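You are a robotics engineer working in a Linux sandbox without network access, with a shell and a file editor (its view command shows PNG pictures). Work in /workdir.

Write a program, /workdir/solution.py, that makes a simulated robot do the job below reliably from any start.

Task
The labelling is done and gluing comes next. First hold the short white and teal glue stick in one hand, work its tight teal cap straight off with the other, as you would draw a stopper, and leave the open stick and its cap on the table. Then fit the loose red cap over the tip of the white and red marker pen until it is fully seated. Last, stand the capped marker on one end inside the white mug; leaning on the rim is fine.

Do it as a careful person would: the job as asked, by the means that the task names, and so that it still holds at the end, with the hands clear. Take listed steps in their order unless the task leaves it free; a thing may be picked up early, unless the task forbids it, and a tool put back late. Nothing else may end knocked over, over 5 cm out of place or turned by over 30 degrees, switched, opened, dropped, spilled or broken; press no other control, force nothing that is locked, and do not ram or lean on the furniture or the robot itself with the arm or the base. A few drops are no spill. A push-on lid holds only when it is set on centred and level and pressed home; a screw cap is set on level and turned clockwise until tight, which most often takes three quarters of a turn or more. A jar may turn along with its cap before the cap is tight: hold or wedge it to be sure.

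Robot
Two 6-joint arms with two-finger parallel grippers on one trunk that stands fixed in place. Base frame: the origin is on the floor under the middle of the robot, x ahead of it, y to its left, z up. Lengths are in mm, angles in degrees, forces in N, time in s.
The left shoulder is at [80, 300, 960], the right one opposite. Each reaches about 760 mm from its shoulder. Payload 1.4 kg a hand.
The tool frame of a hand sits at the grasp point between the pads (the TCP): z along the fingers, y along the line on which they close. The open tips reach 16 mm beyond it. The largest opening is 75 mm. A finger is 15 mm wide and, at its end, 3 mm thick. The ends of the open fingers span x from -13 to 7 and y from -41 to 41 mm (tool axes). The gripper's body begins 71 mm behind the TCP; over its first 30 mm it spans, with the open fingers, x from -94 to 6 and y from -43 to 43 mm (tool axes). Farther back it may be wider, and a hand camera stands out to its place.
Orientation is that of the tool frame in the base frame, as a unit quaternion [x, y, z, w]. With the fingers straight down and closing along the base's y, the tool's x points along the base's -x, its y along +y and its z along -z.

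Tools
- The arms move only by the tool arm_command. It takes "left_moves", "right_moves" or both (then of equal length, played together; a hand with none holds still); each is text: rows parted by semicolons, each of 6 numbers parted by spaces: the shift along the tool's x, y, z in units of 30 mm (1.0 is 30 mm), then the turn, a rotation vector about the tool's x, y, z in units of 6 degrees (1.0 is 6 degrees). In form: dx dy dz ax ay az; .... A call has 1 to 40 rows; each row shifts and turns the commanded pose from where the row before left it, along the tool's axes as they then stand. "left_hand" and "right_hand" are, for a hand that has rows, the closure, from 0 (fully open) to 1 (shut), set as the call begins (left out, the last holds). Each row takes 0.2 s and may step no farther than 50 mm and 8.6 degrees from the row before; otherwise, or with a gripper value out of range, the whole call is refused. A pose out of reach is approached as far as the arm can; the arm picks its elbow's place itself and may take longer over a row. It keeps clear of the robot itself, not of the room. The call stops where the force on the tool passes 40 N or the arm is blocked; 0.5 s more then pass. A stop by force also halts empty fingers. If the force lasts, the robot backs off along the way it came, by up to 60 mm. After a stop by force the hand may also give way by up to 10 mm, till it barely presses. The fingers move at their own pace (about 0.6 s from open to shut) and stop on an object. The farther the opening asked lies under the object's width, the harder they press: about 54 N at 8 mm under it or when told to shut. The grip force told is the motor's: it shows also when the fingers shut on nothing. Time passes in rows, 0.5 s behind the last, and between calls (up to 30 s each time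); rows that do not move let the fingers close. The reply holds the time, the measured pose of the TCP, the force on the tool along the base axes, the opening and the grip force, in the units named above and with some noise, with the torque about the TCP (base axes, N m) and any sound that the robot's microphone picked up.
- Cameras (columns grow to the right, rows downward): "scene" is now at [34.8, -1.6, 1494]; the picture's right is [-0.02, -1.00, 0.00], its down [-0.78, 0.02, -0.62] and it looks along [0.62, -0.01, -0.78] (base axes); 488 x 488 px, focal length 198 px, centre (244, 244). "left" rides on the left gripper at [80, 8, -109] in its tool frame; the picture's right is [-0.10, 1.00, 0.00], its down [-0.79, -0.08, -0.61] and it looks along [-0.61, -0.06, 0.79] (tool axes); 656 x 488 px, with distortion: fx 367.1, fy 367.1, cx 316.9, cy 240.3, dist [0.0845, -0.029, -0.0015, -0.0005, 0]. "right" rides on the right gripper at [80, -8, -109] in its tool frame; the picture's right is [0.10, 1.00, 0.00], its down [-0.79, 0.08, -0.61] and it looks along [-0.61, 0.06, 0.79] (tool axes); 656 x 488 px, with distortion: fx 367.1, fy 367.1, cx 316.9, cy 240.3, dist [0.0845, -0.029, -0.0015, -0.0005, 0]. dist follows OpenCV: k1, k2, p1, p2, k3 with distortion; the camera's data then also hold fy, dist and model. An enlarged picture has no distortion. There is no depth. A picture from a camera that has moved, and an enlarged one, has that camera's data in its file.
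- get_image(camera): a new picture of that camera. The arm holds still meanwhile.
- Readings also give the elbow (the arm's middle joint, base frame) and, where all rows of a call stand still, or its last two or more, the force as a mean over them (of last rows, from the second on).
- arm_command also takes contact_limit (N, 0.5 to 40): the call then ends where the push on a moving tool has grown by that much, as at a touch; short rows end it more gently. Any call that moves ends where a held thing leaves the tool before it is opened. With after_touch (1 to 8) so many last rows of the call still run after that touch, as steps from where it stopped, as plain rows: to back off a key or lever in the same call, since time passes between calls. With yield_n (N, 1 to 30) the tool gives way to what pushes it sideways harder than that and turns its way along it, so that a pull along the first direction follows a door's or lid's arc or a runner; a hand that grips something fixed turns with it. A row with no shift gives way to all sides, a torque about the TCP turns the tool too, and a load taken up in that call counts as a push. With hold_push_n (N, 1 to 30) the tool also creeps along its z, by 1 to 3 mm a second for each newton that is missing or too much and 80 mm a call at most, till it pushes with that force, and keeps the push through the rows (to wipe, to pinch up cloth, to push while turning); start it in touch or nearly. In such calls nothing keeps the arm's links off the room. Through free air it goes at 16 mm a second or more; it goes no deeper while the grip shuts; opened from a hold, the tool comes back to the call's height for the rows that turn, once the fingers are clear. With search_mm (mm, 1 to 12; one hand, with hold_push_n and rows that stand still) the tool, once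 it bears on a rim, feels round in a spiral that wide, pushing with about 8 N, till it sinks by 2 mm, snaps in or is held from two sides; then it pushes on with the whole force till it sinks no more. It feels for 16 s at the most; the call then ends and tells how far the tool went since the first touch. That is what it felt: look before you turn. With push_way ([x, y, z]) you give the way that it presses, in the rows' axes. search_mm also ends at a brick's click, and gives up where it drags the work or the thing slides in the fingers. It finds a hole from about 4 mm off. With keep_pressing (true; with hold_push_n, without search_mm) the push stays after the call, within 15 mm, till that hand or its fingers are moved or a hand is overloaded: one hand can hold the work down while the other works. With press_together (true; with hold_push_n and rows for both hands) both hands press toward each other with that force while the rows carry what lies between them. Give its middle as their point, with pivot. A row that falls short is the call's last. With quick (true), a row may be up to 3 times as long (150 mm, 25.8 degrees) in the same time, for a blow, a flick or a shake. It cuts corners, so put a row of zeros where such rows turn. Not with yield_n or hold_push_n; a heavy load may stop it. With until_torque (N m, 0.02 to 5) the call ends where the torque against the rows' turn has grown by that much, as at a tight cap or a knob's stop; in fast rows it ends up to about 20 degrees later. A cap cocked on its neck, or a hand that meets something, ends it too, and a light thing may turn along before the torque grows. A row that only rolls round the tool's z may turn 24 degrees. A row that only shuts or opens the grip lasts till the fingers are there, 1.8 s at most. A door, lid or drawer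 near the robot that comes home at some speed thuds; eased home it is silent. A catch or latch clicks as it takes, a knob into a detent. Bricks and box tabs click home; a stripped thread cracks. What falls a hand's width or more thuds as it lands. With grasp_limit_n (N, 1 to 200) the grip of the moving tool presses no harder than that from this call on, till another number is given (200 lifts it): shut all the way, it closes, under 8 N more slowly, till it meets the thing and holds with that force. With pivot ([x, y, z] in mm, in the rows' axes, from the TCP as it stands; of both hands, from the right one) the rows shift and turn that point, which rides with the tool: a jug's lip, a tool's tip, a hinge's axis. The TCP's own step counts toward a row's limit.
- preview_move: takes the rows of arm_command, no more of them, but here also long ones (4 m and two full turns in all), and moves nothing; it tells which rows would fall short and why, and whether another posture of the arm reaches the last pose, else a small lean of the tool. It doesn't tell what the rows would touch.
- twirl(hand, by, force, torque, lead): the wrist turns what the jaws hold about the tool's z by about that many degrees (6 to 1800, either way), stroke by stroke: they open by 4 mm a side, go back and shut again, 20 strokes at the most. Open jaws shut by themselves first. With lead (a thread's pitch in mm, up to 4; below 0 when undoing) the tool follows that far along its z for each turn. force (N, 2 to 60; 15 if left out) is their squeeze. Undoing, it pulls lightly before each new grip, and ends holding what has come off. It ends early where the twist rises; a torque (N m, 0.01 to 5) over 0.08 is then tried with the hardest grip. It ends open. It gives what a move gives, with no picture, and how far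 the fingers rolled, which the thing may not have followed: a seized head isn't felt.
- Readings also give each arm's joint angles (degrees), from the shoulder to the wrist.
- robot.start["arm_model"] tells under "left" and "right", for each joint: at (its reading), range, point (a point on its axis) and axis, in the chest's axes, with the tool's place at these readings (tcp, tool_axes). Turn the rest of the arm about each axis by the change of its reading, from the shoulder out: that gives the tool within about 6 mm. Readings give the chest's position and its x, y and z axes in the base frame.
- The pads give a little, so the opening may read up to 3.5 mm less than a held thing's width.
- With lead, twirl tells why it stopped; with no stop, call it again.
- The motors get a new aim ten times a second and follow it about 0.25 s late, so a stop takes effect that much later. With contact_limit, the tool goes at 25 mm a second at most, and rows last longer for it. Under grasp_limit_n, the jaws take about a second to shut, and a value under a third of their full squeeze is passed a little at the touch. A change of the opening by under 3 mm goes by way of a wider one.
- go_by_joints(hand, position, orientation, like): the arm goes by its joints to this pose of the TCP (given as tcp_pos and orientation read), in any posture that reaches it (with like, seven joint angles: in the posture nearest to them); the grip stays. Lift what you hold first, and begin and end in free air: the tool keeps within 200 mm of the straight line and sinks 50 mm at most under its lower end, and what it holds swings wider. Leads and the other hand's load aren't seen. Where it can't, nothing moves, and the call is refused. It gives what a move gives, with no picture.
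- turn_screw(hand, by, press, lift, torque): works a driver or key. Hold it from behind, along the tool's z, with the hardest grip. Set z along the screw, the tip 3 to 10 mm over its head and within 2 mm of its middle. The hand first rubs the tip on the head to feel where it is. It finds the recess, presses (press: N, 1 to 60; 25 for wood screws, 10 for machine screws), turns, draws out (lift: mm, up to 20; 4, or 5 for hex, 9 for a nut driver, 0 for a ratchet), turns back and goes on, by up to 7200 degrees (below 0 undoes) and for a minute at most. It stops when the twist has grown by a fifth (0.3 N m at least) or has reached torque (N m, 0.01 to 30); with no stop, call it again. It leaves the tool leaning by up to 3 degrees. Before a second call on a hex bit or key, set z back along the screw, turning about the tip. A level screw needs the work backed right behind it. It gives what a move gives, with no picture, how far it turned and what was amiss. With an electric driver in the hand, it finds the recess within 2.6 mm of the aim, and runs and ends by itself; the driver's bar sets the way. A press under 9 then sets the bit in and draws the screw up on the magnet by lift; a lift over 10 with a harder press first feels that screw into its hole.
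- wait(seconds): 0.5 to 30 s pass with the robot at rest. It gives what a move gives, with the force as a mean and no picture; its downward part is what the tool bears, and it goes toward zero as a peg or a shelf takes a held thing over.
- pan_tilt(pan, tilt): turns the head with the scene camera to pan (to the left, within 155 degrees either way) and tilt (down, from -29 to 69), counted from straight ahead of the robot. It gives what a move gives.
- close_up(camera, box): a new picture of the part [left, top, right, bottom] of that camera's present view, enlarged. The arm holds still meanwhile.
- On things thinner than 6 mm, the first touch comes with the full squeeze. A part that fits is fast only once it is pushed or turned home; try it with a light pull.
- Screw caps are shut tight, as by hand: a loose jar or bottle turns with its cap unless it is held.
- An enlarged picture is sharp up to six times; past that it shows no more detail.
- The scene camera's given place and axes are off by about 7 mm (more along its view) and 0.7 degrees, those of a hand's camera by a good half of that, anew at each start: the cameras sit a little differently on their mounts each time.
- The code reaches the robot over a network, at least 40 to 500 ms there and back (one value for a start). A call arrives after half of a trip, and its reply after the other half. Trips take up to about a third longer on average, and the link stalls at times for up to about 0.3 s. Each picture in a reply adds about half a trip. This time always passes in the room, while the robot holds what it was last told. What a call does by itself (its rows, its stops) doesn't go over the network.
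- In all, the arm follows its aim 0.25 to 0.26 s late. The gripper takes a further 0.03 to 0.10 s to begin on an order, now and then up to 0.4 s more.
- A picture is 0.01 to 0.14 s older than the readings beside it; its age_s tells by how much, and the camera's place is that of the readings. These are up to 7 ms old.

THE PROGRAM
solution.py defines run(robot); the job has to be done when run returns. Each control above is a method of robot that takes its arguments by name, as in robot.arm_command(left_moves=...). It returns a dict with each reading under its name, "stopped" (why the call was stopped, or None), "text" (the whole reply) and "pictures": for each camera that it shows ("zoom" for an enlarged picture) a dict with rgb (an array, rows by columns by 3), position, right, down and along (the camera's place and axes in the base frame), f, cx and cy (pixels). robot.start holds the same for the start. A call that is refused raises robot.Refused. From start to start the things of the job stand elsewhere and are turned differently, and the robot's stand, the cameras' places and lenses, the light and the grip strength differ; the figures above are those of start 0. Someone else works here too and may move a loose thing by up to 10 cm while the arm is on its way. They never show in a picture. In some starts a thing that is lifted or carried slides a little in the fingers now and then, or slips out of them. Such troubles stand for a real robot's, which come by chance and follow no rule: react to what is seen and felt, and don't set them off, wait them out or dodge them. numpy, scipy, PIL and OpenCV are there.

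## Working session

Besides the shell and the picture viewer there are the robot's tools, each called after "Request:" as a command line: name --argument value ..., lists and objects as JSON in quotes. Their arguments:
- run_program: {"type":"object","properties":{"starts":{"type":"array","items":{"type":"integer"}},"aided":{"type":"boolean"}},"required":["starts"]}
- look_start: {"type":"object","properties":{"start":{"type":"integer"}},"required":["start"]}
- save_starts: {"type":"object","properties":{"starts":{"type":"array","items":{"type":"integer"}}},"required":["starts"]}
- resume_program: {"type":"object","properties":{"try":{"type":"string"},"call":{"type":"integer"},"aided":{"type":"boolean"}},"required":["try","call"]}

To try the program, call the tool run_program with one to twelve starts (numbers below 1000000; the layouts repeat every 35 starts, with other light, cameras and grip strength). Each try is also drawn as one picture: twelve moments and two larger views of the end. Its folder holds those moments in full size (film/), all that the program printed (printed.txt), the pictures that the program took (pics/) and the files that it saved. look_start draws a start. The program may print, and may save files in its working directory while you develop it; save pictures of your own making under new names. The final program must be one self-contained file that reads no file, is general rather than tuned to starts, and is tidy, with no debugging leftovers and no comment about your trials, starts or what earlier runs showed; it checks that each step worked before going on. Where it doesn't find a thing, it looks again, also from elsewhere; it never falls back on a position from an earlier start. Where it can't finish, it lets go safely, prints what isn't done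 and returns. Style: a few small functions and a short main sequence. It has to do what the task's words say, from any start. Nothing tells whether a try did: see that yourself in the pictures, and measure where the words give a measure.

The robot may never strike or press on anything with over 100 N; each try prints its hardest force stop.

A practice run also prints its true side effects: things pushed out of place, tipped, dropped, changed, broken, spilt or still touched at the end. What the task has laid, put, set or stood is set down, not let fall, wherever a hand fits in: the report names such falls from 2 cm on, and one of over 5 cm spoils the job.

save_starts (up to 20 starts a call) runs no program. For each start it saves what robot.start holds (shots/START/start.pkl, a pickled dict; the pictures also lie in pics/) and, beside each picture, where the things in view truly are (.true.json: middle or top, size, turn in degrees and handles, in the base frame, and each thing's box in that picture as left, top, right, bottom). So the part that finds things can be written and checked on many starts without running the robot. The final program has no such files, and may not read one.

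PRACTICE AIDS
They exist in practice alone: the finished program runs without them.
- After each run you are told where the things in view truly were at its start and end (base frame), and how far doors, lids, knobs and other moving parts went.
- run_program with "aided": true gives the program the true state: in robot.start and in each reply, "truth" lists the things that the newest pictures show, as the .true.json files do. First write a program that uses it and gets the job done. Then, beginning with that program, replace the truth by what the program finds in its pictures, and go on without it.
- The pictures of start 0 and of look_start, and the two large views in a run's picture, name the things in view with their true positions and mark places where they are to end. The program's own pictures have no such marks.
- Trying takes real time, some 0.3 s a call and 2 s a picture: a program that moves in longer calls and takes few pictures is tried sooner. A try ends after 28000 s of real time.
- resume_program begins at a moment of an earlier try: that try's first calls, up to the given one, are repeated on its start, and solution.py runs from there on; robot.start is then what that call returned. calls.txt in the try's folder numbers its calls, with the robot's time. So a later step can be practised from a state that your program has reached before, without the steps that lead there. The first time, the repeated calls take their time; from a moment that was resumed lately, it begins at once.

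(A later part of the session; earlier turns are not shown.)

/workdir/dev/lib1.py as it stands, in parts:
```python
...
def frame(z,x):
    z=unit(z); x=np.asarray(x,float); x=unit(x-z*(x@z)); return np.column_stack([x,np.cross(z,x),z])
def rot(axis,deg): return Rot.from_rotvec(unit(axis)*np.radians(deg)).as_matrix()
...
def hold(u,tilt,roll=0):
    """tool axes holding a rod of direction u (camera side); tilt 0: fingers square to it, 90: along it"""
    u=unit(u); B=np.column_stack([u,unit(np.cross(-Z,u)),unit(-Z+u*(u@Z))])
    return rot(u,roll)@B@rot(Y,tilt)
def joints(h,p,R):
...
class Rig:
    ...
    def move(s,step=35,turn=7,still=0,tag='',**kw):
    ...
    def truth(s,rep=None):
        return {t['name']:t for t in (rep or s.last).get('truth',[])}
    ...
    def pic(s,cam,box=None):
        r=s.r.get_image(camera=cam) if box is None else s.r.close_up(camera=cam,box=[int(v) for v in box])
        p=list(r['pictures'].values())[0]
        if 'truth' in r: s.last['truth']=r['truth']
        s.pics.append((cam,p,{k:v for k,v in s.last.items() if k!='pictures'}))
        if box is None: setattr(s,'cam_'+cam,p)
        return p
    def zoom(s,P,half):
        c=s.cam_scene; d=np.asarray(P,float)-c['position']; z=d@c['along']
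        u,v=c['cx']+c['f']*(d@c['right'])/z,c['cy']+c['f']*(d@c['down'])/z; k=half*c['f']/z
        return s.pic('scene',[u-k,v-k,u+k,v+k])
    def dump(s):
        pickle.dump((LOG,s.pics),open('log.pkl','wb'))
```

```bash
cd /workdir; cat > dev/t4.py <<'EOF'
def run(robot):
    g=Rig(robot); T=g.truth()
    m=np.array(T['marker pen']['centre']); s=m+[-1,-144,2]; c=m+[79,-13,13]
    robot.pan_tilt(pan=0,tilt=55)
    D=frame(-Z,-X)
    g.move(left=([330,420,930],D),right=([330,-420,930],D),tag='park')
    g.pic('scene'); g.zoom([570,0,760],330); g.zoom(m+[30,-60,0],160); g.zoom(T['mug']['centre'],160)
    RR=hold(Y,30); RL=hold(-Y,30)
    g.move(left=(m+[0,100,110],RL),right=(s+[0,-50,90],RR),tag='look')
    g.pic('left'); g.pic('right')
    g.move(left=(m+[0,50,50],RL),right=(s+[0,-35,45],RR),tag='look')
    g.pic('left'); g.pic('right')
    g.move(left=(m+[0,150,130],RL),right=(s+[0,-35,130],RR),tag='look')
    Rc=hold(Y,-25)
    Rc=rot(Z,70)@Rc
    g.move(right=(c+[0,0,75],Rc),tag='cap'); print(joints('right',c+[0,0,75],Rc))
    g.pic('right'); g.pic('left')
    g.dump()
EOF
cat dev/lib1.py dev/t4.py > solution.py
```

```text
(no output)
```

Request:
run_program --starts '[0,2,3,7,9,11,12,13,16,24,29,31]' --aided true

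```text
start 0: the program ran to its end; ended at 13 s after 16 calls; force stops 0; side effects: none; picture: runs/008_start0/film.png
truly, at the start (base frame, mm): glue stick middle [430.0, -141.0, 760.0], turned 0.0 degrees; marker pen middle [431.0, 3.0, 758.0], turned 0.0 degrees; mug middle [667.0, -6.0, 797.0], turned -126.0 degrees; rechargeable cell middle [579.0, 310.0, 760.0], turned -90.0 degrees; rechargeable cell middle [613.0, 310.0, 760.0], turned 90.0 degrees; left robot wheel middle [570.0, -594.0, 779.0], turned to -0.0 degrees (shut 0.0, open 360.0); cell tray middle [630.0, 310.0, 755.0], turned -90.0 degrees; glue stick cap middle [430.0, -174.0, 760.0], turned 0.0 degrees; rechargeable cell middle [647.0, 310.0, 760.0], turned -90.0 degrees; wheeled robot middle [590.0, -647.0, 814.0], turned -140.0 degrees
truly, at the end (base frame, mm): glue stick middle [430.0, -141.0, 760.0], turned 0.0 degrees; marker pen middle [431.0, 3.0, 758.0], turned 0.0 degrees; mug middle [667.0, -6.0, 797.0], turned -126.0 degrees; marker pen cap middle [510.0, -10.0, 771.0], turned -90.0 degrees; glue stick cap middle [430.0, -174.0, 760.0], turned 0.0 degrees; obstacle block middle [610.0, -202.0, 795.0], turned 0.0 degrees; rechargeable cell middle [613.0, 310.0, 760.0], turned 90.0 degrees; cell tray middle [630.0, 310.0, 755.0], turned -90.0 degrees; rechargeable cell middle [647.0, 310.0, 760.0], turned -90.0 degrees; blue usb stick middle [748.0, -186.0, 754.0], turned -174.0 degrees; rechargeable cell middle [681.0, 310.0, 760.0], turned 90.0 degrees; red usb stick middle [808.0, -181.0, 754.0], turned -174.0 degrees; robot charging connector middle [920.0, -110.0, 760.0], turned -90.0 degrees; cell tester middle [819.0, 295.0, 764.0], turned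 -84.0 degrees; scale middle [655.0, 515.0, 759.0], turned -90.0 degrees
truly, parts that move: left robot wheel turns from 0 (shut) to 360 (open) degrees: -0 at the start, -0 to -0 on the way, -0 at the end; test button slides from 0 (shut) to 2 (open) mm: -0 at the start, -0 to -0 on the way, -0 at the end
park l t 2.7 at [330.7 420.4 936. ] err [0.7 0.4 6. ] [ 0.2 -0.2  0.2] F [-2.5, -2.2, 0.5] T [0.03, 0.06, 0.03] gap 75.0 0.1 
park r t 2.7 at [ 330.  -421.7  932.7] err [ 0.  -1.7  2.7] [-0.2 -0.5  0. ] F [-4.5, -0.2, -1.0] T [-0.02, -0.01, 0.06] gap 75.0 0.1 
look l t 6.6 at [432.9 102.8 871.4] err [ 1.9 -0.2  3.4] [ 0.3 -0.6  0.2] F [2.5, 0.6, 1.8] T [0.06, 0.05, -0.04] gap 75.0 0.0 
look r t 6.6 at [ 431.1 -193.   848.8] err [ 1.1 -2.  -1.2] [-0.4 -0.3  0.1] F [2.6, -1.4, 1.0] T [-0.01, -0.01, 0.1] gap 75.0 0.1 
look l t 8.0 at [433.5  51.8 813.4] err [ 2.5 -1.2  5.4] [-0.4 -0.5  0.1] F [-0.2, 1.9, 2.7] T [0.0, 0.05, -0.04] gap 75.0 0.1 
look r t 8.0 at [ 432.3 -178.4  807.2] err [ 2.3 -2.4  2.2] [-0.5 -0.8  0. ] F [0.8, -1.5, 2.8] T [-0.06, 0.03, 0.03] gap 75.0 0.0 
look l t 9.6 at [427.9 153.  879.1] err [-3.1  0.  -8.9] [0.7 1.  0.2] F [-3.1, 0.8, -2.6] T [0.06, -0.04, 0.05] gap 75.0 0.0 
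look r t 9.6 at [ 425.3 -178.4  882.3] err [-4.7 -2.4 -7.7] [-0.5  1.   0. ] F [-4.5, -0.7, -1.5] T [-0.02, -0.06, -0.02] gap 75.0 0.1 
cap r t 12.8 at [509.7  -9.8 848.9] err [-0.3  0.2  2.9] [ 0.7 -0.1 -0.5] F [-9.0, -8.4, -1.0] T [0.12, -0.01, -0.02] gap 75.0 0.2 
[ 35.48  59.1   46.63  59.47  20.38  52.81 495.16]

start 2: the program ran to its end; ended at 14 s after 16 calls; force stops 0; side effects: none; picture: runs/008_start2/film.png
truly, at the start (base frame, mm): glue stick middle [430.0, -41.0, 760.0], turned 0.0 degrees; marker pen middle [431.0, 103.0, 758.0], turned 0.0 degrees; mug middle [705.0, 103.0, 797.0], turned 21.0 degrees; glue stick cap middle [430.0, -74.0, 760.0], turned 0.0 degrees; left robot wheel middle [571.0, -494.0, 779.0], turned to -0.0 degrees (shut 0.0, open 360.0); obstacle block middle [610.0, -102.0, 795.0], turned 0.0 degrees; wheeled robot middle [590.0, -547.0, 814.0], turned -140.0 degrees; marker pen cap middle [510.0, 90.0, 771.0], turned -90.0 degrees; blue usb stick middle [749.0, -86.0, 754.0], turned -174.0 degrees
truly, at the end (base frame, mm): glue stick middle [430.0, -41.0, 760.0], turned 0.0 degrees; marker pen middle [431.0, 103.0, 758.0], turned 0.0 degrees; mug middle [705.0, 103.0, 797.0], turned 21.0 degrees; marker pen cap middle [510.0, 90.0, 771.0], turned -90.0 degrees; glue stick cap middle [430.0, -74.0, 760.0], turned 0.0 degrees; obstacle block middle [610.0, -102.0, 795.0], turned 0.0 degrees; rechargeable cell middle [579.0, 410.0, 760.0], turned -90.0 degrees; rechargeable cell middle [613.0, 410.0, 760.0], turned 90.0 degrees; cell tray middle [630.0, 410.0, 755.0], turned -90.0 degrees; rechargeable cell middle [647.0, 410.0, 760.0], turned -90.0 degrees; blue usb stick middle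 [749.0, -86.0, 754.0], turned -174.0 degrees; rechargeable cell middle [681.0, 410.0, 760.0], turned 90.0 degrees; red usb stick middle [809.0, -81.0, 754.0], turned -174.0 degrees; cell tester middle [818.0, 395.0, 764.0], turned -84.0 degrees; scale middle [655.0, 615.0, 759.0], turned -90.0 degrees
truly, parts that move: left robot wheel turns from 0 (shut) to 360 (open) degrees: -0 at the start, -0 to -0 on the way, -0 at the end; scale tare button slides from 0 (shut) to 2 (open) mm: -0 at the start, -0 to -0 on the way, -0 at the end
park l t 3.8 at [326.9 418.9 930.9] err [-3.1 -1.1  0.9] [0.5 0.1 0.1] F [-4.8, -2.7, -1.2] T [0.06, 0.0, 0.04] gap 74.9 0.1 
park r t 3.8 at [ 331.5 -420.8  927.4] err [ 1.5 -0.8 -2.6] [-0.2  0.1 -0.1] F [2.8, -0.5, -1.1] T [-0.05, 0.0, -0.07] gap 74.9 0.0 
look l t 7.8 at [430.7 204.8 866.2] err [-0.3  1.8 -1.8] [0.3 0.  0.1] F [4.6, 2.1, -0.6] T [0.07, 0.01, -0.05] gap 74.9 0.1 
look r t 7.8 at [432.5 -93.3 856.2] err [ 2.5 -2.3  6.2] [-0.1 -1.1  0.2] F [1.2, -0.6, 1.0] T [-0.08, 0.0, 0.02] gap 74.9 0.0 
look l t 9.3 at [433.7 154.9 811.8] err [2.7 1.9 3.8] [ 0.1 -0.7  0. ] F [-1.1, 1.0, 1.7] T [0.01, 0.04, 0.0] gap 74.9 0.0 
look r t 9.3 at [432.4 -76.6 811.2] err [ 2.4 -0.6  6.2] [ 0.2 -0.9  0.2] F [0.4, -1.0, 3.2] T [0.01, 0.08, 0.04] gap 74.9 0.0 
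look l t 11.0 at [427.7 251.6 880.3] err [-3.3 -1.4 -7.7] [-0.3  1.2  0.1] F [3.1, 0.6, -2.4] T [0.03, -0.05, 0.01] gap 74.9 0.1 
look r t 11.0 at [427.5 -78.1 883.7] err [-2.5 -2.1 -6.3] [-0.3  0.9  0.2] F [0.1, -0.4, -2.4] T [0.05, -0.06, 0.0] gap 74.9 0.0 
cap r t 13.6 at [489.   43.6 869.7] err [0. 0. 0.] [0. 0. 0.] F [-4.9, -5.2, 0.7] T [0.06, -0.01, -0.05] gap 74.9 0.0 {'right hand out of reach, approached as far as the arm can': "row 10 (row 10: the arm can't take that pose from this posture; short by 12.0 mm and 5.0 degrees)"}
[ 43.53  76.84  13.75  77.67  22.23  61.22 561.  ]

start 3: the program ran to its end; ended at 14 s after 16 calls; force stops 0; side effects: none; picture: runs/008_start3/film.png
truly, at the start (base frame, mm): glue stick middle [480.0, -91.0, 760.0], turned 0.0 degrees; marker pen middle [481.0, 53.0, 758.0], turned 0.0 degrees; mug middle [741.0, 123.0, 797.0], turned -150.0 degrees; glue stick cap middle [480.0, -124.0, 760.0], turned 0.0 degrees; rechargeable cell middle [629.0, 360.0, 760.0], turned -90.0 degrees; rechargeable cell middle [663.0, 360.0, 760.0], turned 90.0 degrees; obstacle block middle [660.0, -152.0, 795.0], turned 0.0 degrees; cell tray middle [680.0, 360.0, 755.0], turned -90.0 degrees; marker pen cap middle [560.0, 40.0, 771.0], turned -90.0 degrees; rechargeable cell middle [697.0, 360.0, 760.0], turned -90.0 degrees; left robot wheel middle [621.0, -544.0, 779.0], turned to -0.0 degrees (shut 0.0, open 360.0); rechargeable cell middle [731.0, 360.0, 760.0], turned 90.0 degrees; wheeled robot middle [640.0, -597.0, 814.0], turned -140.0 degrees; scale middle [705.0, 565.0, 759.0], turned -90.0 degrees
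truly, at the end (base frame, mm): glue stick middle [480.0, -91.0, 760.0], turned 0.0 degrees; marker pen middle [481.0, 53.0, 758.0], turned 0.0 degrees; mug middle [741.0, 123.0, 797.0], turned -150.0 degrees; marker pen cap middle [560.0, 40.0, 771.0], turned -90.0 degrees; glue stick cap middle [480.0, -124.0, 760.0], turned 0.0 degrees; obstacle block middle [660.0, -152.0, 795.0], turned 0.0 degrees; cell tray middle [680.0, 360.0, 755.0], turned -90.0 degrees; rechargeable cell middle [697.0, 360.0, 760.0], turned -90.0 degrees; blue usb stick middle [799.0, -136.0, 754.0], turned -174.0 degrees; rechargeable cell middle [731.0, 360.0, 760.0], turned 90.0 degrees; red usb stick middle [859.0, -131.0, 754.0], turned -174.0 degrees; test button middle [851.0, 331.0, 768.0], slid to -0.0 (shut 0.0, open 2.0); cell tester middle [868.0, 345.0, 764.0], turned -84.0 degrees; scale middle [705.0, 565.0, 759.0], turned -90.0 degrees
truly, parts that move: left robot wheel turns from 0 (shut) to 360 (open) degrees: -0 at the start, -0 to -0 on the way, -0 at the end; test button slides from 0 (shut) to 2 (open) mm: -0 at the start, -0 to -0 on the way, -0 at the end
park l t 2.9 at [329.7 422.8 928.9] err [-0.3  2.8 -1.1] [ 0.1 -0.1 -0.1] F [6.9, 1.4, 1.4] T [0.02, 0.01, 0.12] gap 74.9 0.1 
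park r t 2.9 at [ 330.6 -420.4  927.6] err [ 0.6 -0.4 -2.4] [-0.1  0.2 -0.3] F [-1.1, 1.3, -1.1] T [-0.05, -0.04, -0.05] gap 74.9 0.0 
look l t 7.2 at [482.5 156.8 873.8] err [1.5 3.8 5.8] [ 0.3 -0.6 -0.1] F [0.4, 1.0, 1.2] T [0.08, -0.01, -0.01] gap 74.9 0.2 
look r t 7.2 at [ 481.3 -143.8  855.4] err [ 1.3 -2.8  5.4] [-0.2 -0.8  0. ] F [-1.9, -0.2, 1.5] T [-0.08, -0.01, 0.03] gap 74.9 0.1 
look l t 8.8 at [484.6 103.1 813.1] err [3.6 0.1 5.1] [-0.4 -0.9 -0.1] F [-0.3, 0.4, 2.9] T [-0.03, 0.03, -0.08] gap 74.9 0.1 
look r t 8.8 at [ 480.9 -128.4  812.2] err [ 0.9 -2.4  7.2] [-0.  -0.8 -0.1] F [-3.3, 0.5, 2.8] T [-0.01, -0.01, -0.01] gap 74.9 0.1 
look l t 10.7 at [480.6 201.5 879.7] err [-0.4 -1.5 -8.3] [0.4 0.9 0. ] F [-0.6, -0.4, -2.3] T [0.1, -0.05, 0.02] gap 74.9 0.1 
look r t 10.7 at [ 477.6 -128.1  880.9] err [-2.4 -2.1 -9.1] [-0.2  0.8 -0. ] F [0.3, 0.2, -1.9] T [-0.06, -0.07, 0.02] gap 74.9 0.0 
cap r t 13.2 at [524.2 -26.1 850.8] err [0. 0. 0.] [0. 0. 0.] F [3.4, 1.4, -3.2] T [0.03, 0.1, -0.06] gap 74.9 0.0 {'right hand out of reach, approached as far as the arm can': "row 9 (row 9: the arm can't take that pose from this posture; short by 13.0 mm and 5.0 degrees)"}
[ 36.62  76.98  13.75  74.89  20.67  53.99 563.5 ]

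start 7: the program ran to its end; ended at 18 s after 16 calls; force stops 0; side effects: none; picture: runs/008_start7/film.png
truly, at the start (base frame, mm): glue stick middle [530.0, -91.0, 760.0], turned 0.0 degrees; marker pen middle [531.0, 53.0, 758.0], turned 0.0 degrees; mug middle [748.0, -15.0, 797.0], turned -103.0 degrees; glue stick cap middle [530.0, -124.0, 760.0], turned 0.0 degrees; rechargeable cell middle [679.0, 360.0, 760.0], turned -90.0 degrees; rechargeable cell middle [713.0, 360.0, 760.0], turned 90.0 degrees; marker pen cap middle [610.0, 40.0, 771.0], turned -90.0 degrees; obstacle block middle [710.0, -152.0, 795.0], turned 0.0 degrees; cell tray middle [730.0, 360.0, 755.0], turned -90.0 degrees; rechargeable cell middle [747.0, 360.0, 760.0], turned -90.0 degrees; left robot wheel middle [671.0, -544.0, 779.0], turned to -0.0 degrees (shut 0.0, open 360.0); rechargeable cell middle [781.0, 360.0, 760.0], turned 90.0 degrees; wheeled robot middle [690.0, -597.0, 814.0], turned -140.0 degrees
truly, at the end (base frame, mm): glue stick middle [530.0, -91.0, 760.0], turned 0.0 degrees; marker pen middle [531.0, 53.0, 758.0], turned 0.0 degrees; mug middle [748.0, -15.0, 797.0], turned -103.0 degrees; glue stick cap middle [530.0, -124.0, 760.0], turned 0.0 degrees; marker pen cap middle [610.0, 40.0, 771.0], turned -90.0 degrees; obstacle block middle [710.0, -152.0, 795.0], turned 0.0 degrees; rechargeable cell middle [713.0, 360.0, 760.0], turned 90.0 degrees; cell tray middle [730.0, 360.0, 755.0], turned -90.0 degrees; rechargeable cell middle [747.0, 360.0, 760.0], turned -90.0 degrees; blue usb stick middle [849.0, -136.0, 754.0], turned -174.0 degrees; rechargeable cell middle [781.0, 360.0, 760.0], turned 90.0 degrees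; red usb stick middle [909.0, -131.0, 754.0], turned -174.0 degrees; cell tester middle [918.0, 345.0, 764.0], turned -84.0 degrees; scale middle [755.0, 565.0, 759.0], turned -90.0 degrees
truly, parts that move: left robot wheel turns from 0 (shut) to 360 (open) degrees: -0 at the start, -0 to -0 on the way, -0 at the end
park l t 3.2 at [330.6 421.9 925.8] err [ 0.6  1.9 -4.2] [0.3 0.3 0.2] F [5.3, 1.3, -0.1] T [0.1, 0.02, 0.04] gap 75.0 0.0 
park r t 3.2 at [ 331.8 -421.4  928.7] err [ 1.8 -1.4 -1.3] [-0.3  0.3 -0.1] F [3.8, -0.8, 0.6] T [-0.08, 0.02, -0.03] gap 75.0 0.1 
look l t 8.9 at [530.9 155.4 873. ] err [-0.1  2.4  5. ] [ 0.3 -0.3  0. ] F [2.7, 0.9, 0.9] T [0.11, 0.06, -0.04] gap 75.0 0.0 
look r t 8.9 at [ 529.9 -145.5  854.7] err [-0.1 -4.5  4.7] [-0.5 -0.5  0.1] F [-5.6, -0.7, 0.8] T [-0.12, 0.03, 0.03] gap 75.0 0.0 
look l t 11.3 at [533.6 105.4 817.5] err [2.6 2.4 9.5] [-0.2 -0.6  0.1] F [-2.4, 0.3, 1.1] T [0.05, 0.01, -0.05] gap 75.0 0.1 
look r t 11.3 at [ 533.6 -130.3  812. ] err [ 3.6 -4.3  7. ] [-0.4 -1.   0.2] F [0.0, -0.6, 1.2] T [-0.02, 0.01, 0.04] gap 75.0 0.1 
look l t 14.0 at [529.3 203.4 877.1] err [ -1.7   0.4 -10.9] [ 0.3  1.2 -0.1] F [-5.2, -1.8, -2.0] T [0.06, -0.01, 0.08] gap 75.0 0.0 
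look r t 14.0 at [ 527.9 -128.4  880.3] err [-2.1 -2.4 -9.7] [-0.5  0.6  0.2] F [8.0, -0.8, -2.4] T [-0.04, -0.04, 0.03] gap 75.0 0.1 
cap r t 15.9 at [592.5 -65.  893.4] err [0. 0. 0.] [0. 0. 0.] F [-5.8, -1.6, -1.9] T [0.39, -1.18, -0.02] gap 75.0 0.0 {'right hand out of reach, approached as far as the arm can': 'row 5 (row 5: joint 4 at its end (1 is at the shoulder); short by 15.0 mm and 6.0 degrees)'}
[ 33.9   77.86  13.75  73.03  19.97  51.18 602.1 ]

start 9: the program ran to its end; ended at 12 s after 16 calls; force stops 0; side effects: none; picture: runs/008_start9/film.png
truly, at the start (base frame, mm): glue stick middle [480.0, 9.0, 760.0], turned 0.0 degrees; marker pen middle [481.0, 153.0, 758.0], turned 0.0 degrees; mug middle [697.0, 148.0, 797.0], turned 89.0 degrees; glue stick cap middle [480.0, -24.0, 760.0], turned 0.0 degrees; wheeled robot middle [640.0, -497.0, 814.0], turned -140.0 degrees; obstacle block middle [660.0, -52.0, 795.0], turned 0.0 degrees; marker pen cap middle [560.0, 140.0, 771.0], turned -90.0 degrees
truly, at the end (base frame, mm): glue stick middle [480.0, 9.0, 760.0], turned 0.0 degrees; marker pen middle [481.0, 153.0, 758.0], turned 0.0 degrees; mug middle [697.0, 148.0, 797.0], turned 89.0 degrees; glue stick cap middle [480.0, -24.0, 760.0], turned 0.0 degrees; marker pen cap middle [560.0, 140.0, 771.0], turned -90.0 degrees; obstacle block middle [660.0, -52.0, 795.0], turned 0.0 degrees; cell tray middle [680.0, 460.0, 755.0], turned -90.0 degrees; rechargeable cell middle [697.0, 460.0, 760.0], turned -90.0 degrees; blue usb stick middle [799.0, -36.0, 754.0], turned -174.0 degrees; rechargeable cell middle [731.0, 460.0, 760.0], turned 90.0 degrees; red usb stick middle [859.0, -31.0, 754.0], turned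 -174.0 degrees; cell tester middle [868.0, 445.0, 764.0], turned -84.0 degrees; scale middle [705.0, 665.0, 759.0], turned -90.0 degrees
truly, parts that move: scale tare button slides from 0 (shut) to 2 (open) mm: -0 at the start, -0 to -0 on the way, -0 at the end; left robot wheel turns from 0 (shut) to 360 (open) degrees: -0 at the start, -0 to -0 on the way, -0 at the end
park l t 3.6 at [326.3 419.6 929.5] err [-3.7 -0.4 -0.5] [0.8 0.2 0. ] F [-5.8, -3.5, -2.4] T [0.07, 0.02, 0.04] gap 75.0 0.0 
park r t 3.6 at [ 328.6 -419.   925.8] err [-1.4  1.  -4.2] [0.1 0.7 0. ] F [-2.1, 1.2, -2.8] T [-0.02, -0.02, 0.02] gap 75.0 0.0 
look l t 7.3 at [482.2 257.  871.9] err [1.2 4.  3.9] [ 0.7 -0.6  0.1] F [-4.2, -0.8, 0.7] T [0.1, 0.02, 0.0] gap 75.0 0.0 
look r t 7.3 at [481.1 -43.  855.5] err [ 1.1 -2.   5.5] [-0.  -0.6 -0.2] F [1.4, -0.4, 1.4] T [-0.11, -0.02, 0.07] gap 75.0 0.1 
look l t 8.7 at [485.1 206.4 813.4] err [4.1 3.4 5.4] [ 0.5 -1.  -0.1] F [-0.5, 0.6, 0.8] T [0.04, 0.01, -0.03] gap 75.0 0.0 
look r t 8.7 at [483.3 -26.8 812.4] err [ 3.3 -0.8  7.4] [ 0.3 -0.5 -0. ] F [-3.1, -1.4, 1.8] T [-0.02, 0.07, 0.05] gap 75.0 0.0 
look l t 10.3 at [479.9 302.8 886.4] err [-1.1 -0.2 -1.6] [-0.5  0.5  0.1] F [0.2, -1.2, -2.3] T [-0.03, -0.05, 0.1] gap 75.0 0.1 
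look r t 10.3 at [479.3 -27.8 881.4] err [-0.7 -1.8 -8.6] [-0.2  0.9 -0.1] F [3.2, 0.7, -2.7] T [0.03, -0.1, 0.03] gap 75.0 0.1 
cap r t 12.1 at [511.9  36.3 881.6] err [0. 0. 0.] [0. 0. 0.] F [-1.9, -1.3, 0.7] T [0.05, -0.05, -0.03] gap 75.0 0.0 {'right hand out of reach, approached as far as the arm can': "row 6 (row 6: the arm can't take that pose from this posture; short by 15.0 mm and 6.0 degrees)"}
[ 43.69  78.3   13.75  76.27  22.26  61.39 630.12]

start 11: the program ran to its end; ended at 14 s after 16 calls; force stops 0; side effects: none; picture: runs/008_start11/film.png
truly, at the start (base frame, mm): glue stick middle [380.0, -91.0, 760.0], turned 0.0 degrees; marker pen middle [381.0, 53.0, 758.0], turned 0.0 degrees; mug middle [645.0, -6.0, 797.0], turned -70.0 degrees; rechargeable cell middle [529.0, 360.0, 760.0], turned -90.0 degrees; glue stick cap middle [380.0, -124.0, 760.0], turned 0.0 degrees; rechargeable cell middle [563.0, 360.0, 760.0], turned 90.0 degrees; cell tray middle [580.0, 360.0, 755.0], turned -90.0 degrees; obstacle block middle [560.0, -152.0, 795.0], turned 0.0 degrees; rechargeable cell middle [597.0, 360.0, 760.0], turned -90.0 degrees; scale tare button middle [519.0, 510.0, 769.0], slid to -0.0 (shut 0.0, open 2.0); rechargeable cell middle [631.0, 360.0, 760.0], turned 90.0 degrees; marker pen cap middle [460.0, 40.0, 771.0], turned -90.0 degrees; left robot wheel middle [521.0, -544.0, 779.0], turned to -0.0 degrees (shut 0.0, open 360.0); wheeled robot middle [540.0, -597.0, 814.0], turned -140.0 degrees; scale middle [605.0, 565.0, 759.0], turned -90.0 degrees; blue usb stick middle [699.0, -136.0, 754.0], turned -174.0 degrees
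truly, at the end (base frame, mm): glue stick middle [380.0, -91.0, 760.0], turned 0.0 degrees; marker pen middle [381.0, 53.0, 758.0], turned 0.0 degrees; mug middle [645.0, -6.0, 797.0], turned -70.0 degrees; marker pen cap middle [460.0, 40.0, 771.0], turned -90.0 degrees; glue stick cap middle [380.0, -124.0, 760.0], turned 0.0 degrees; obstacle block middle [560.0, -152.0, 795.0], turned 0.0 degrees; rechargeable cell middle [563.0, 360.0, 760.0], turned 90.0 degrees; cell tray middle [580.0, 360.0, 755.0], turned -90.0 degrees; rechargeable cell middle [597.0, 360.0, 760.0], turned -90.0 degrees; blue usb stick middle [699.0, -136.0, 754.0], turned -174.0 degrees; rechargeable cell middle [631.0, 360.0, 760.0], turned 90.0 degrees; red usb stick middle [759.0, -131.0, 754.0], turned -174.0 degrees; robot charging connector middle [870.0, -60.0, 760.0], turned -90.0 degrees; cell tester middle [768.0, 345.0, 764.0], turned -84.0 degrees; scale middle [605.0, 565.0, 759.0], turned -90.0 degrees
truly, parts that move: scale tare button slides from 0 (shut) to 2 (open) mm: -0 at the start, -0 to -0 on the way, -0 at the end; left robot wheel turns from 0 (shut) to 360 (open) degrees: -0 at the start, -0 to -0 on the way, -0 at the end
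park l t 2.8 at [331.2 421.8 927.8] err [ 1.2  1.8 -2.2] [ 0.1  0.3 -0.1] F [1.0, -0.1, -0.5] T [0.06, -0.03, 0.06] gap 74.9 0.0 
park r t 2.8 at [ 332.4 -419.7  927. ] err [ 2.4  0.3 -3. ] [-0.2  0.1  0. ] F [4.2, -1.5, 0.2] T [-0.03, -0.03, -0.08] gap 74.9 0.2 
look l t 7.1 at [380.7 155.2 865.6] err [-0.3  2.2 -2.4] [ 0.3  0.4 -0. ] F [-0.6, 0.6, 0.1] T [-0.02, -0.04, -0.07] gap 74.9 0.1 
look r t 7.1 at [ 380.1 -144.6  846.2] err [ 0.1 -3.6 -3.8] [-0.8  0.3  0.2] F [0.0, -0.8, -0.1] T [-0.07, 0.01, 0.07] gap 74.9 0.0 
look l t 8.7 at [382.1 102.1 813.7] err [ 1.1 -0.9  5.7] [-0.6 -0.5 -0.2] F [1.4, 0.9, 3.1] T [-0.06, 0.06, -0.04] gap 74.9 0.1 
look r t 8.7 at [ 382.4 -128.3  808.5] err [ 2.4 -2.3  3.5] [-0.3 -0.9  0.2] F [-0.1, -0.2, 1.9] T [-0.07, 0.04, 0.02] gap 74.9 0.1 
look l t 10.6 at [378.5 203.5 880.9] err [-2.5  0.5 -7.1] [0.3 1.  0.1] F [-0.7, -0.7, -2.0] T [0.04, -0.04, 0.04] gap 74.9 0.1 
look r t 10.6 at [ 377.8 -128.7  884.9] err [-2.2 -2.7 -5.1] [-0.6  0.3  0.3] F [-0.7, -0.8, -2.3] T [-0.05, -0.05, 0.0] gap 74.9 0.0 
cap r t 13.8 at [460.4  40.3 849.5] err [0.4 0.3 3.5] [ 0.7 -0.4 -0.5] F [-9.3, -9.2, -0.6] T [0.12, 0.01, 0.02] gap 74.9 0.0 
[ 43.33  57.86  48.78  61.54  22.19  61.01 492.33]

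start 12: the program ran to its end; ended at 18 s after 16 calls; force stops 0; side effects: none; picture: runs/008_start12/film.png
truly, at the start (base frame, mm): glue stick middle [380.0, -141.0, 760.0], turned 0.0 degrees; marker pen middle [381.0, 3.0, 758.0], turned 0.0 degrees; mug middle [685.0, -42.0, 797.0], turned 84.0 degrees; glue stick cap middle [380.0, -174.0, 760.0], turned 0.0 degrees; rechargeable cell middle [529.0, 310.0, 760.0], turned -90.0 degrees; rechargeable cell middle [563.0, 310.0, 760.0], turned 90.0 degrees; obstacle block middle [560.0, -202.0, 795.0], turned 0.0 degrees; cell tray middle [580.0, 310.0, 755.0], turned -90.0 degrees; scale tare button middle [519.0, 460.0, 769.0], slid to -0.0 (shut 0.0, open 2.0); rechargeable cell middle [597.0, 310.0, 760.0], turned -90.0 degrees; rechargeable cell middle [631.0, 310.0, 760.0], turned 90.0 degrees; marker pen cap middle [460.0, -10.0, 771.0], turned -90.0 degrees; scale middle [605.0, 515.0, 759.0], turned -90.0 degrees; blue usb stick middle [699.0, -186.0, 754.0], turned -174.0 degrees; cell tester middle [768.0, 295.0, 764.0], turned -84.0 degrees; red usb stick middle [759.0, -181.0, 754.0], turned -174.0 degrees
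truly, at the end (base frame, mm): glue stick middle [380.0, -141.0, 760.0], turned 0.0 degrees; marker pen middle [381.0, 3.0, 758.0], turned 0.0 degrees; mug middle [685.0, -42.0, 797.0], turned 84.0 degrees; marker pen cap middle [460.0, -10.0, 771.0], turned -90.0 degrees; glue stick cap middle [380.0, -174.0, 760.0], turned 0.0 degrees; obstacle block middle [560.0, -202.0, 795.0], turned 0.0 degrees; rechargeable cell middle [563.0, 310.0, 760.0], turned 90.0 degrees; cell tray middle [580.0, 310.0, 755.0], turned -90.0 degrees; rechargeable cell middle [597.0, 310.0, 760.0], turned -90.0 degrees; blue usb stick middle [699.0, -186.0, 754.0], turned -174.0 degrees; rechargeable cell middle [631.0, 310.0, 760.0], turned 90.0 degrees; red usb stick middle [759.0, -181.0, 754.0], turned -174.0 degrees; robot charging connector middle [870.0, -110.0, 760.0], turned -90.0 degrees; cell tester middle [768.0, 295.0, 764.0], turned -84.0 degrees; scale middle [605.0, 515.0, 759.0], turned -90.0 degrees
truly, parts that move: scale tare button slides from 0 (shut) to 2 (open) mm: -0 at the start, -0 to -0 on the way, -0 at the end
park l t 3.3 at [331.1 420.6 927.5] err [ 1.1  0.6 -2.5] [0.3 0.5 0. ] F [3.6, 0.4, 0.5] T [0.02, 0.04, 0.08] gap 75.0 0.0 
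park r t 3.3 at [ 332.  -421.   927.9] err [ 2.  -1.  -2.1] [-0.3  0.3 -0.5] F [0.7, -0.2, -0.1] T [-0.04, -0.03, -0.06] gap 75.0 0.0 
look l t 9.0 at [382.  104.2 864.5] err [ 1.   1.2 -3.5] [0.3 0.2 0. ] F [-1.7, 0.5, -0.4] T [0.09, -0.08, 0.02] gap 75.0 0.0 
look r t 9.0 at [ 379.4 -193.1  846.8] err [-0.6 -2.1 -3.2] [-0.3  0.6  0.1] F [3.5, -1.1, -1.3] T [-0.06, 0.01, 0.02] gap 75.0 0.1 
look l t 11.3 at [382.8  53.4 812.4] err [1.8 0.4 4.4] [-0.5 -0.4 -0.2] F [-1.3, 0.9, 2.8] T [-0.03, 0.07, -0.07] gap 75.0 0.0 
look r t 11.3 at [ 382.9 -178.1  808.6] err [ 2.9 -2.1  3.6] [-0.3 -0.7  0.1] F [0.7, -1.7, 2.7] T [-0.07, 0.06, 0.04] gap 75.0 0.1 
look l t 13.9 at [378.4 154.3 882.2] err [-2.6  1.3 -5.8] [0.7 0.9 0.1] F [-3.6, -1.1, -2.8] T [0.06, -0.02, 0.04] gap 75.0 0.0 
look r t 13.9 at [ 378.1 -177.7  884.4] err [-1.9 -1.7 -5.6] [-0.3  0.7 -0.1] F [-0.6, -1.6, -1.8] T [-0.07, -0.07, 0.05] gap 75.0 0.0 
cap r t 17.3 at [460.  -10.5 848.7] err [ 0.  -0.5  2.7] [ 0.7 -0.  -0.4] F [-4.6, -4.2, -0.2] T [0.08, 0.05, -0.04] gap 75.0 0.0 
[ 38.96  47.17  68.52  50.79  21.23  56.42 458.42]

start 13: the program ran to its end; ended at 15 s after 16 calls; force stops 0; side effects: none; picture: runs/008_start13/film.png
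truly, at the start (base frame, mm): glue stick middle [480.0, 9.0, 760.0], turned 0.0 degrees; marker pen middle [481.0, 153.0, 758.0], turned 0.0 degrees; mug middle [812.0, 198.0, 797.0], turned -175.0 degrees; glue stick cap middle [480.0, -24.0, 760.0], turned 0.0 degrees; wheeled robot middle [640.0, -497.0, 814.0], turned -140.0 degrees; robot power switch middle [656.0, -507.0, 846.0], slid to 7.0 (shut 0.0, open 7.0); obstacle block middle [660.0, -52.0, 795.0], turned 0.0 degrees; marker pen cap middle [560.0, 140.0, 771.0], turned -90.0 degrees
truly, at the end (base frame, mm): glue stick middle [480.0, 9.0, 760.0], turned 0.0 degrees; marker pen middle [481.0, 153.0, 758.0], turned 0.0 degrees; mug middle [812.0, 198.0, 797.0], turned -175.0 degrees; glue stick cap middle [480.0, -24.0, 760.0], turned 0.0 degrees; marker pen cap middle [560.0, 140.0, 771.0], turned -90.0 degrees; obstacle block middle [660.0, -52.0, 795.0], turned 0.0 degrees; cell tray middle [680.0, 460.0, 755.0], turned -90.0 degrees; rechargeable cell middle [697.0, 460.0, 760.0], turned -90.0 degrees; blue usb stick middle [799.0, -36.0, 754.0], turned -174.0 degrees; rechargeable cell middle [731.0, 460.0, 760.0], turned 90.0 degrees; red usb stick middle [859.0, -31.0, 754.0], turned -174.0 degrees; cell tester middle [868.0, 445.0, 764.0], turned -84.0 degrees; scale middle [705.0, 665.0, 759.0], turned -90.0 degrees
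truly, parts that move: robot power switch slides from 0 (shut) to 7 (open) mm: 7 at the start, 7 to 7 on the way, 7 at the end; scale tare button slides from 0 (shut) to 2 (open) mm: -0 at the start, -0 to -0 on the way, -0 at the end; left robot wheel turns from 0 (shut) to 360 (open) degrees: -0 at the start, -0 to -0 on the way, -0 at the end
park l t 3.7 at [326.5 419.1 932.7] err [-3.5 -0.9  2.7] [0.6 0.6 0. ] F [-4.3, -1.6, -1.4] T [0.05, 0.04, 0.08] gap 75.0 0.1 
park r t 3.7 at [ 330.9 -420.1  928.3] err [ 0.9 -0.1 -1.7] [-0.3  0.3  0. ] F [4.2, -0.5, -0.7] T [-0.07, 0.01, -0.07] gap 75.0 0.1 
look l t 8.5 at [481.5 256.1 872.1] err [0.5 3.1 4.1] [ 0.5 -0.5 -0.1] F [-7.4, -0.9, -0.3] T [0.08, -0.09, -0.07] gap 75.0 0.1 
look r t 8.5 at [480.1 -41.5 857.4] err [ 0.1 -0.5  7.4] [-0.1 -0.7 -0.1] F [-3.4, -1.0, 0.6] T [-0.08, 0.03, 0.04] gap 75.0 0.0 
look l t 10.6 at [483.2 206.2 812.9] err [2.2 3.2 4.9] [ 0.5 -0.6 -0.3] F [0.6, -0.2, 2.4] T [0.04, 0.06, -0.04] gap 75.0 0.1 
look r t 10.6 at [482.3 -26.1 813.5] err [ 2.3 -0.1  8.5] [ 0.3 -0.9  0. ] F [-3.0, -1.6, 3.0] T [-0.07, 0.06, 0.08] gap 75.0 0.0 
look l t 12.7 at [478.9 300.8 879.9] err [-2.1 -2.2 -8.1] [-0.6  1.1  0.2] F [-2.9, -1.7, -2.1] T [-0.02, -0.05, 0.11] gap 75.0 0.1 
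look r t 12.7 at [478.6 -28.1 880.5] err [-1.4 -2.1 -9.5] [-0.3  0.8 -0. ] F [2.7, 1.0, -1.3] T [0.0, -0.03, 0.01] gap 75.0 0.0 
cap r t 14.6 at [526.7  44.  890.6] err [0. 0. 0.] [0. 0. 0.] F [-1.0, -1.2, -0.9] T [0.3, -0.41, -0.03] gap 75.0 0.1 {'right hand out of reach, approached as far as the arm can': "row 5 (row 5: the arm can't take that pose from this posture; short by 4.0 mm and 2.0 degrees)"}
[ 43.69  78.3   13.75  76.27  22.26  61.39 630.12]

start 16: the program ran to its end; ended at 16 s after 16 calls; force stops 0; side effects: none; picture: runs/008_start16/film.png
truly, at the start (base frame, mm): glue stick middle [480.0, -191.0, 760.0], turned 0.0 degrees; marker pen middle [481.0, -47.0, 758.0], turned 0.0 degrees; mug middle [744.0, 5.0, 797.0], turned 162.0 degrees; glue stick cap middle [480.0, -224.0, 760.0], turned 0.0 degrees; rechargeable cell middle [629.0, 260.0, 760.0], turned -90.0 degrees; obstacle block middle [660.0, -252.0, 795.0], turned 0.0 degrees; rechargeable cell middle [663.0, 260.0, 760.0], turned 90.0 degrees; marker pen cap middle [560.0, -60.0, 771.0], turned -90.0 degrees; cell tray middle [680.0, 260.0, 755.0], turned -90.0 degrees; rechargeable cell middle [697.0, 260.0, 760.0], turned -90.0 degrees; wire offcut middle [721.0, 350.0, 751.0], turned -70.0 degrees; rechargeable cell middle [731.0, 260.0, 760.0], turned 90.0 degrees; scale middle [705.0, 465.0, 759.0], turned -90.0 degrees; left robot wheel middle [621.0, -644.0, 779.0], turned to -0.0 degrees (shut 0.0, open 360.0); blue usb stick middle [799.0, -236.0, 754.0], turned -174.0 degrees
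truly, at the end (base frame, mm): glue stick middle [480.0, -191.0, 760.0], turned 0.0 degrees; marker pen middle [481.0, -47.0, 758.0], turned 0.0 degrees; mug middle [744.0, 5.0, 797.0], turned 162.0 degrees; marker pen cap middle [560.0, -60.0, 771.0], turned -90.0 degrees; obstacle block middle [660.0, -252.0, 795.0], turned 0.0 degrees; rechargeable cell middle [663.0, 260.0, 760.0], turned 90.0 degrees; cell tray middle [680.0, 260.0, 755.0], turned -90.0 degrees; rechargeable cell middle [697.0, 260.0, 760.0], turned -90.0 degrees; blue usb stick middle [799.0, -236.0, 754.0], turned -174.0 degrees; rechargeable cell middle [731.0, 260.0, 760.0], turned 90.0 degrees; red usb stick middle [859.0, -231.0, 754.0], turned -174.0 degrees; cell tester middle [868.0, 245.0, 764.0], turned -84.0 degrees; robot charging connector middle [970.0, -160.0, 760.0], turned -90.0 degrees; scale middle [705.0, 465.0, 759.0], turned -90.0 degrees
truly, parts that move: left robot wheel turns from 0 (shut) to 360 (open) degrees: -0 at the start, -0 to -0 on the way, -0 at the end
park l t 3.1 at [330.1 420.5 927.9] err [ 0.1  0.5 -2.1] [-0.2  0.3  0.1] F [-0.5, -0.2, -1.4] T [0.08, -0.04, 0.02] gap 75.1 0.0 
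park r t 3.1 at [ 329.2 -421.   927.2] err [-0.8 -1.  -2.8] [-0.2  0.7  0.2] F [0.4, -0.5, -2.2] T [-0.07, -0.03, -0.05] gap 75.1 0.0 
look l t 7.8 at [480.7  54.7 870.2] err [-0.3  1.7  2.2] [ 0.3 -0.1  0.1] F [2.7, -0.2, -0.2] T [0.0, 0.04, -0.04] gap 75.1 0.0 
look r t 7.8 at [ 481.2 -243.3  853.6] err [ 1.2 -2.3  3.6] [-0.6 -0.6  0. ] F [-1.9, -0.1, 2.2] T [-0.06, 0.03, 0.07] gap 75.1 0.1 
look l t 9.8 at [479.8   3.9 811.9] err [-1.2  0.9  3.9] [-0.3  0.1 -0.1] F [-8.0, 3.1, 2.9] T [-0.01, 0.05, -0.06] gap 75.1 0.0 
look r t 9.8 at [ 481.9 -228.8  810.1] err [ 1.9 -2.8  5.1] [-0.7 -0.9  0.1] F [0.6, -1.8, 1.7] T [-0.06, 0.05, 0.07] gap 75.1 0.1 
look l t 11.9 at [478.1 103.7 878.2] err [-2.9  0.7 -9.8] [0.8 1.1 0.2] F [4.8, -0.7, -2.3] T [0.07, -0.07, 0.02] gap 75.1 0.1 
look r t 11.9 at [ 477.4 -228.5  880.9] err [-2.6 -2.5 -9.1] [-0.5  1.   0.1] F [5.3, -0.2, -2.5] T [-0.09, -0.05, 0.01] gap 75.1 0.1 
cap r t 15.2 at [559.2 -59.7 851.3] err [-0.8  0.3  5.3] [ 0.5 -0.1 -0.1] F [3.7, 1.3, 1.2] T [0.01, 0.08, -0.03] gap 75.1 0.0 
[ 27.97  65.38  34.73  62.55  18.3   45.16 507.63]

start 24: the program ran to its end; ended at 21 s after 16 calls; force stops 0; side effects: none; picture: runs/008_start24/film.png
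truly, at the start (base frame, mm): glue stick middle [380.0, -41.0, 760.0], turned 0.0 degrees; marker pen middle [381.0, 103.0, 758.0], turned 0.0 degrees; mug middle [729.0, 100.0, 797.0], turned -25.0 degrees; rechargeable cell middle [529.0, 410.0, 760.0], turned -90.0 degrees; marker pen cap middle [460.0, 90.0, 771.0], turned -90.0 degrees; cell tray middle [580.0, 410.0, 755.0], turned -90.0 degrees; left robot wheel middle [521.0, -494.0, 779.0], turned to -0.0 degrees (shut 0.0, open 360.0); glue stick cap middle [380.0, -74.0, 760.0], turned 0.0 degrees; obstacle block middle [560.0, -102.0, 795.0], turned 0.0 degrees; rechargeable cell middle [631.0, 410.0, 760.0], turned 90.0 degrees; wheeled robot middle [540.0, -547.0, 814.0], turned -140.0 degrees; scale tare button middle [519.0, 560.0, 769.0], slid to -0.0 (shut 0.0, open 2.0); blue usb stick middle [699.0, -86.0, 754.0], turned -174.0 degrees; scale middle [605.0, 615.0, 759.0], turned -90.0 degrees; cell tester middle [768.0, 395.0, 764.0], turned -84.0 degrees; red usb stick middle [759.0, -81.0, 754.0], turned -174.0 degrees
truly, at the end (base frame, mm): glue stick middle [380.0, -41.0, 760.0], turned 0.0 degrees; marker pen middle [381.0, 103.0, 758.0], turned 0.0 degrees; mug middle [729.0, 100.0, 797.0], turned -25.0 degrees; marker pen cap middle [460.0, 90.0, 771.0], turned -90.0 degrees; glue stick cap middle [380.0, -74.0, 760.0], turned 0.0 degrees; obstacle block middle [560.0, -102.0, 795.0], turned 0.0 degrees; rechargeable cell middle [563.0, 410.0, 760.0], turned 90.0 degrees; cell tray middle [580.0, 410.0, 755.0], turned -90.0 degrees; rechargeable cell middle [597.0, 410.0, 760.0], turned -90.0 degrees; blue usb stick middle [699.0, -86.0, 754.0], turned -174.0 degrees; rechargeable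 cell middle [631.0, 410.0, 760.0], turned 90.0 degrees; red usb stick middle [759.0, -81.0, 754.0], turned -174.0 degrees; cell tester middle [768.0, 395.0, 764.0], turned -84.0 degrees; robot charging connector middle [870.0, -10.0, 760.0], turned -90.0 degrees; scale middle [605.0, 615.0, 759.0], turned -90.0 degrees
truly, parts that move: left robot wheel turns from 0 (shut) to 360 (open) degrees: -0 at the start, -0 to -0 on the way, -0 at the end; scale tare button slides from 0 (shut) to 2 (open) mm: -0 at the start, -0 to -0 on the way, -0 at the end
park l t 3.4 at [329.9 420.4 928. ] err [-0.1  0.4 -2. ] [0.1 0.3 0.2] F [5.0, 0.0, -0.1] T [-0.01, -0.05, 0.07] gap 75.0 0.1 
park r t 3.4 at [ 329.2 -420.3  926.9] err [-0.8 -0.3 -3.1] [-0.1  0.7  0. ] F [-1.7, 1.3, -2.8] T [-0.09, -0.03, -0.02] gap 75.0 0.1 
look l t 9.8 at [381.2 205.5 866.4] err [ 0.2  2.5 -1.6] [ 0.5  0.3 -0.1] F [5.9, 2.2, -2.1] T [0.06, 0.02, -0.03] gap 75.0 0.0 
look r t 9.8 at [384.1 -92.8 853.2] err [ 4.1 -1.8  3.2] [-0.  -0.8 -0.2] F [2.9, 0.9, 1.4] T [-0.13, -0.02, 0.0] gap 75.0 0.1 
look l t 12.7 at [381.8 152.9 810.6] err [ 0.8 -0.1  2.6] [ 0.3 -0.7 -0.2] F [0.2, 1.6, 1.4] T [0.02, 0.03, -0.03] gap 75.0 0.1 
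look r t 12.7 at [384.4 -75.9 809.7] err [4.4 0.1 4.7] [ 0.4 -0.7 -0. ] F [-1.3, -1.1, 1.8] T [-0.02, 0.0, 0.03] gap 75.0 0.0 
look l t 15.8 at [378.9 252.7 882.8] err [-2.1 -0.3 -5.2] [-0.2  0.7 -0. ] F [-1.0, -1.5, -2.0] T [-0.01, -0.06, 0.03] gap 75.0 0.1 
look r t 15.8 at [378.6 -78.  885.4] err [-1.4 -2.  -4.6] [-0.   0.7 -0.1] F [-0.9, -0.5, -3.0] T [-0.04, -0.06, 0.03] gap 75.0 0.0 
cap r t 19.4 at [454.   77.4 854.1] err [0. 0. 0.] [0. 0. 0.] F [-3.3, -3.4, 1.2] T [0.05, 0.01, 0.03] gap 75.0 0.2 {'right hand out of reach, approached as far as the arm can': "row 13 (row 13: the arm can't take that pose from this posture; short by 15.0 mm and 6.0 degrees)"}
[ 47.15  75.98  13.75  80.01  22.92  65.06 528.72]

start 29: the program ran to its end; ended at 14 s after 16 calls; force stops 0; side effects: none; picture: runs/008_start29/film.png
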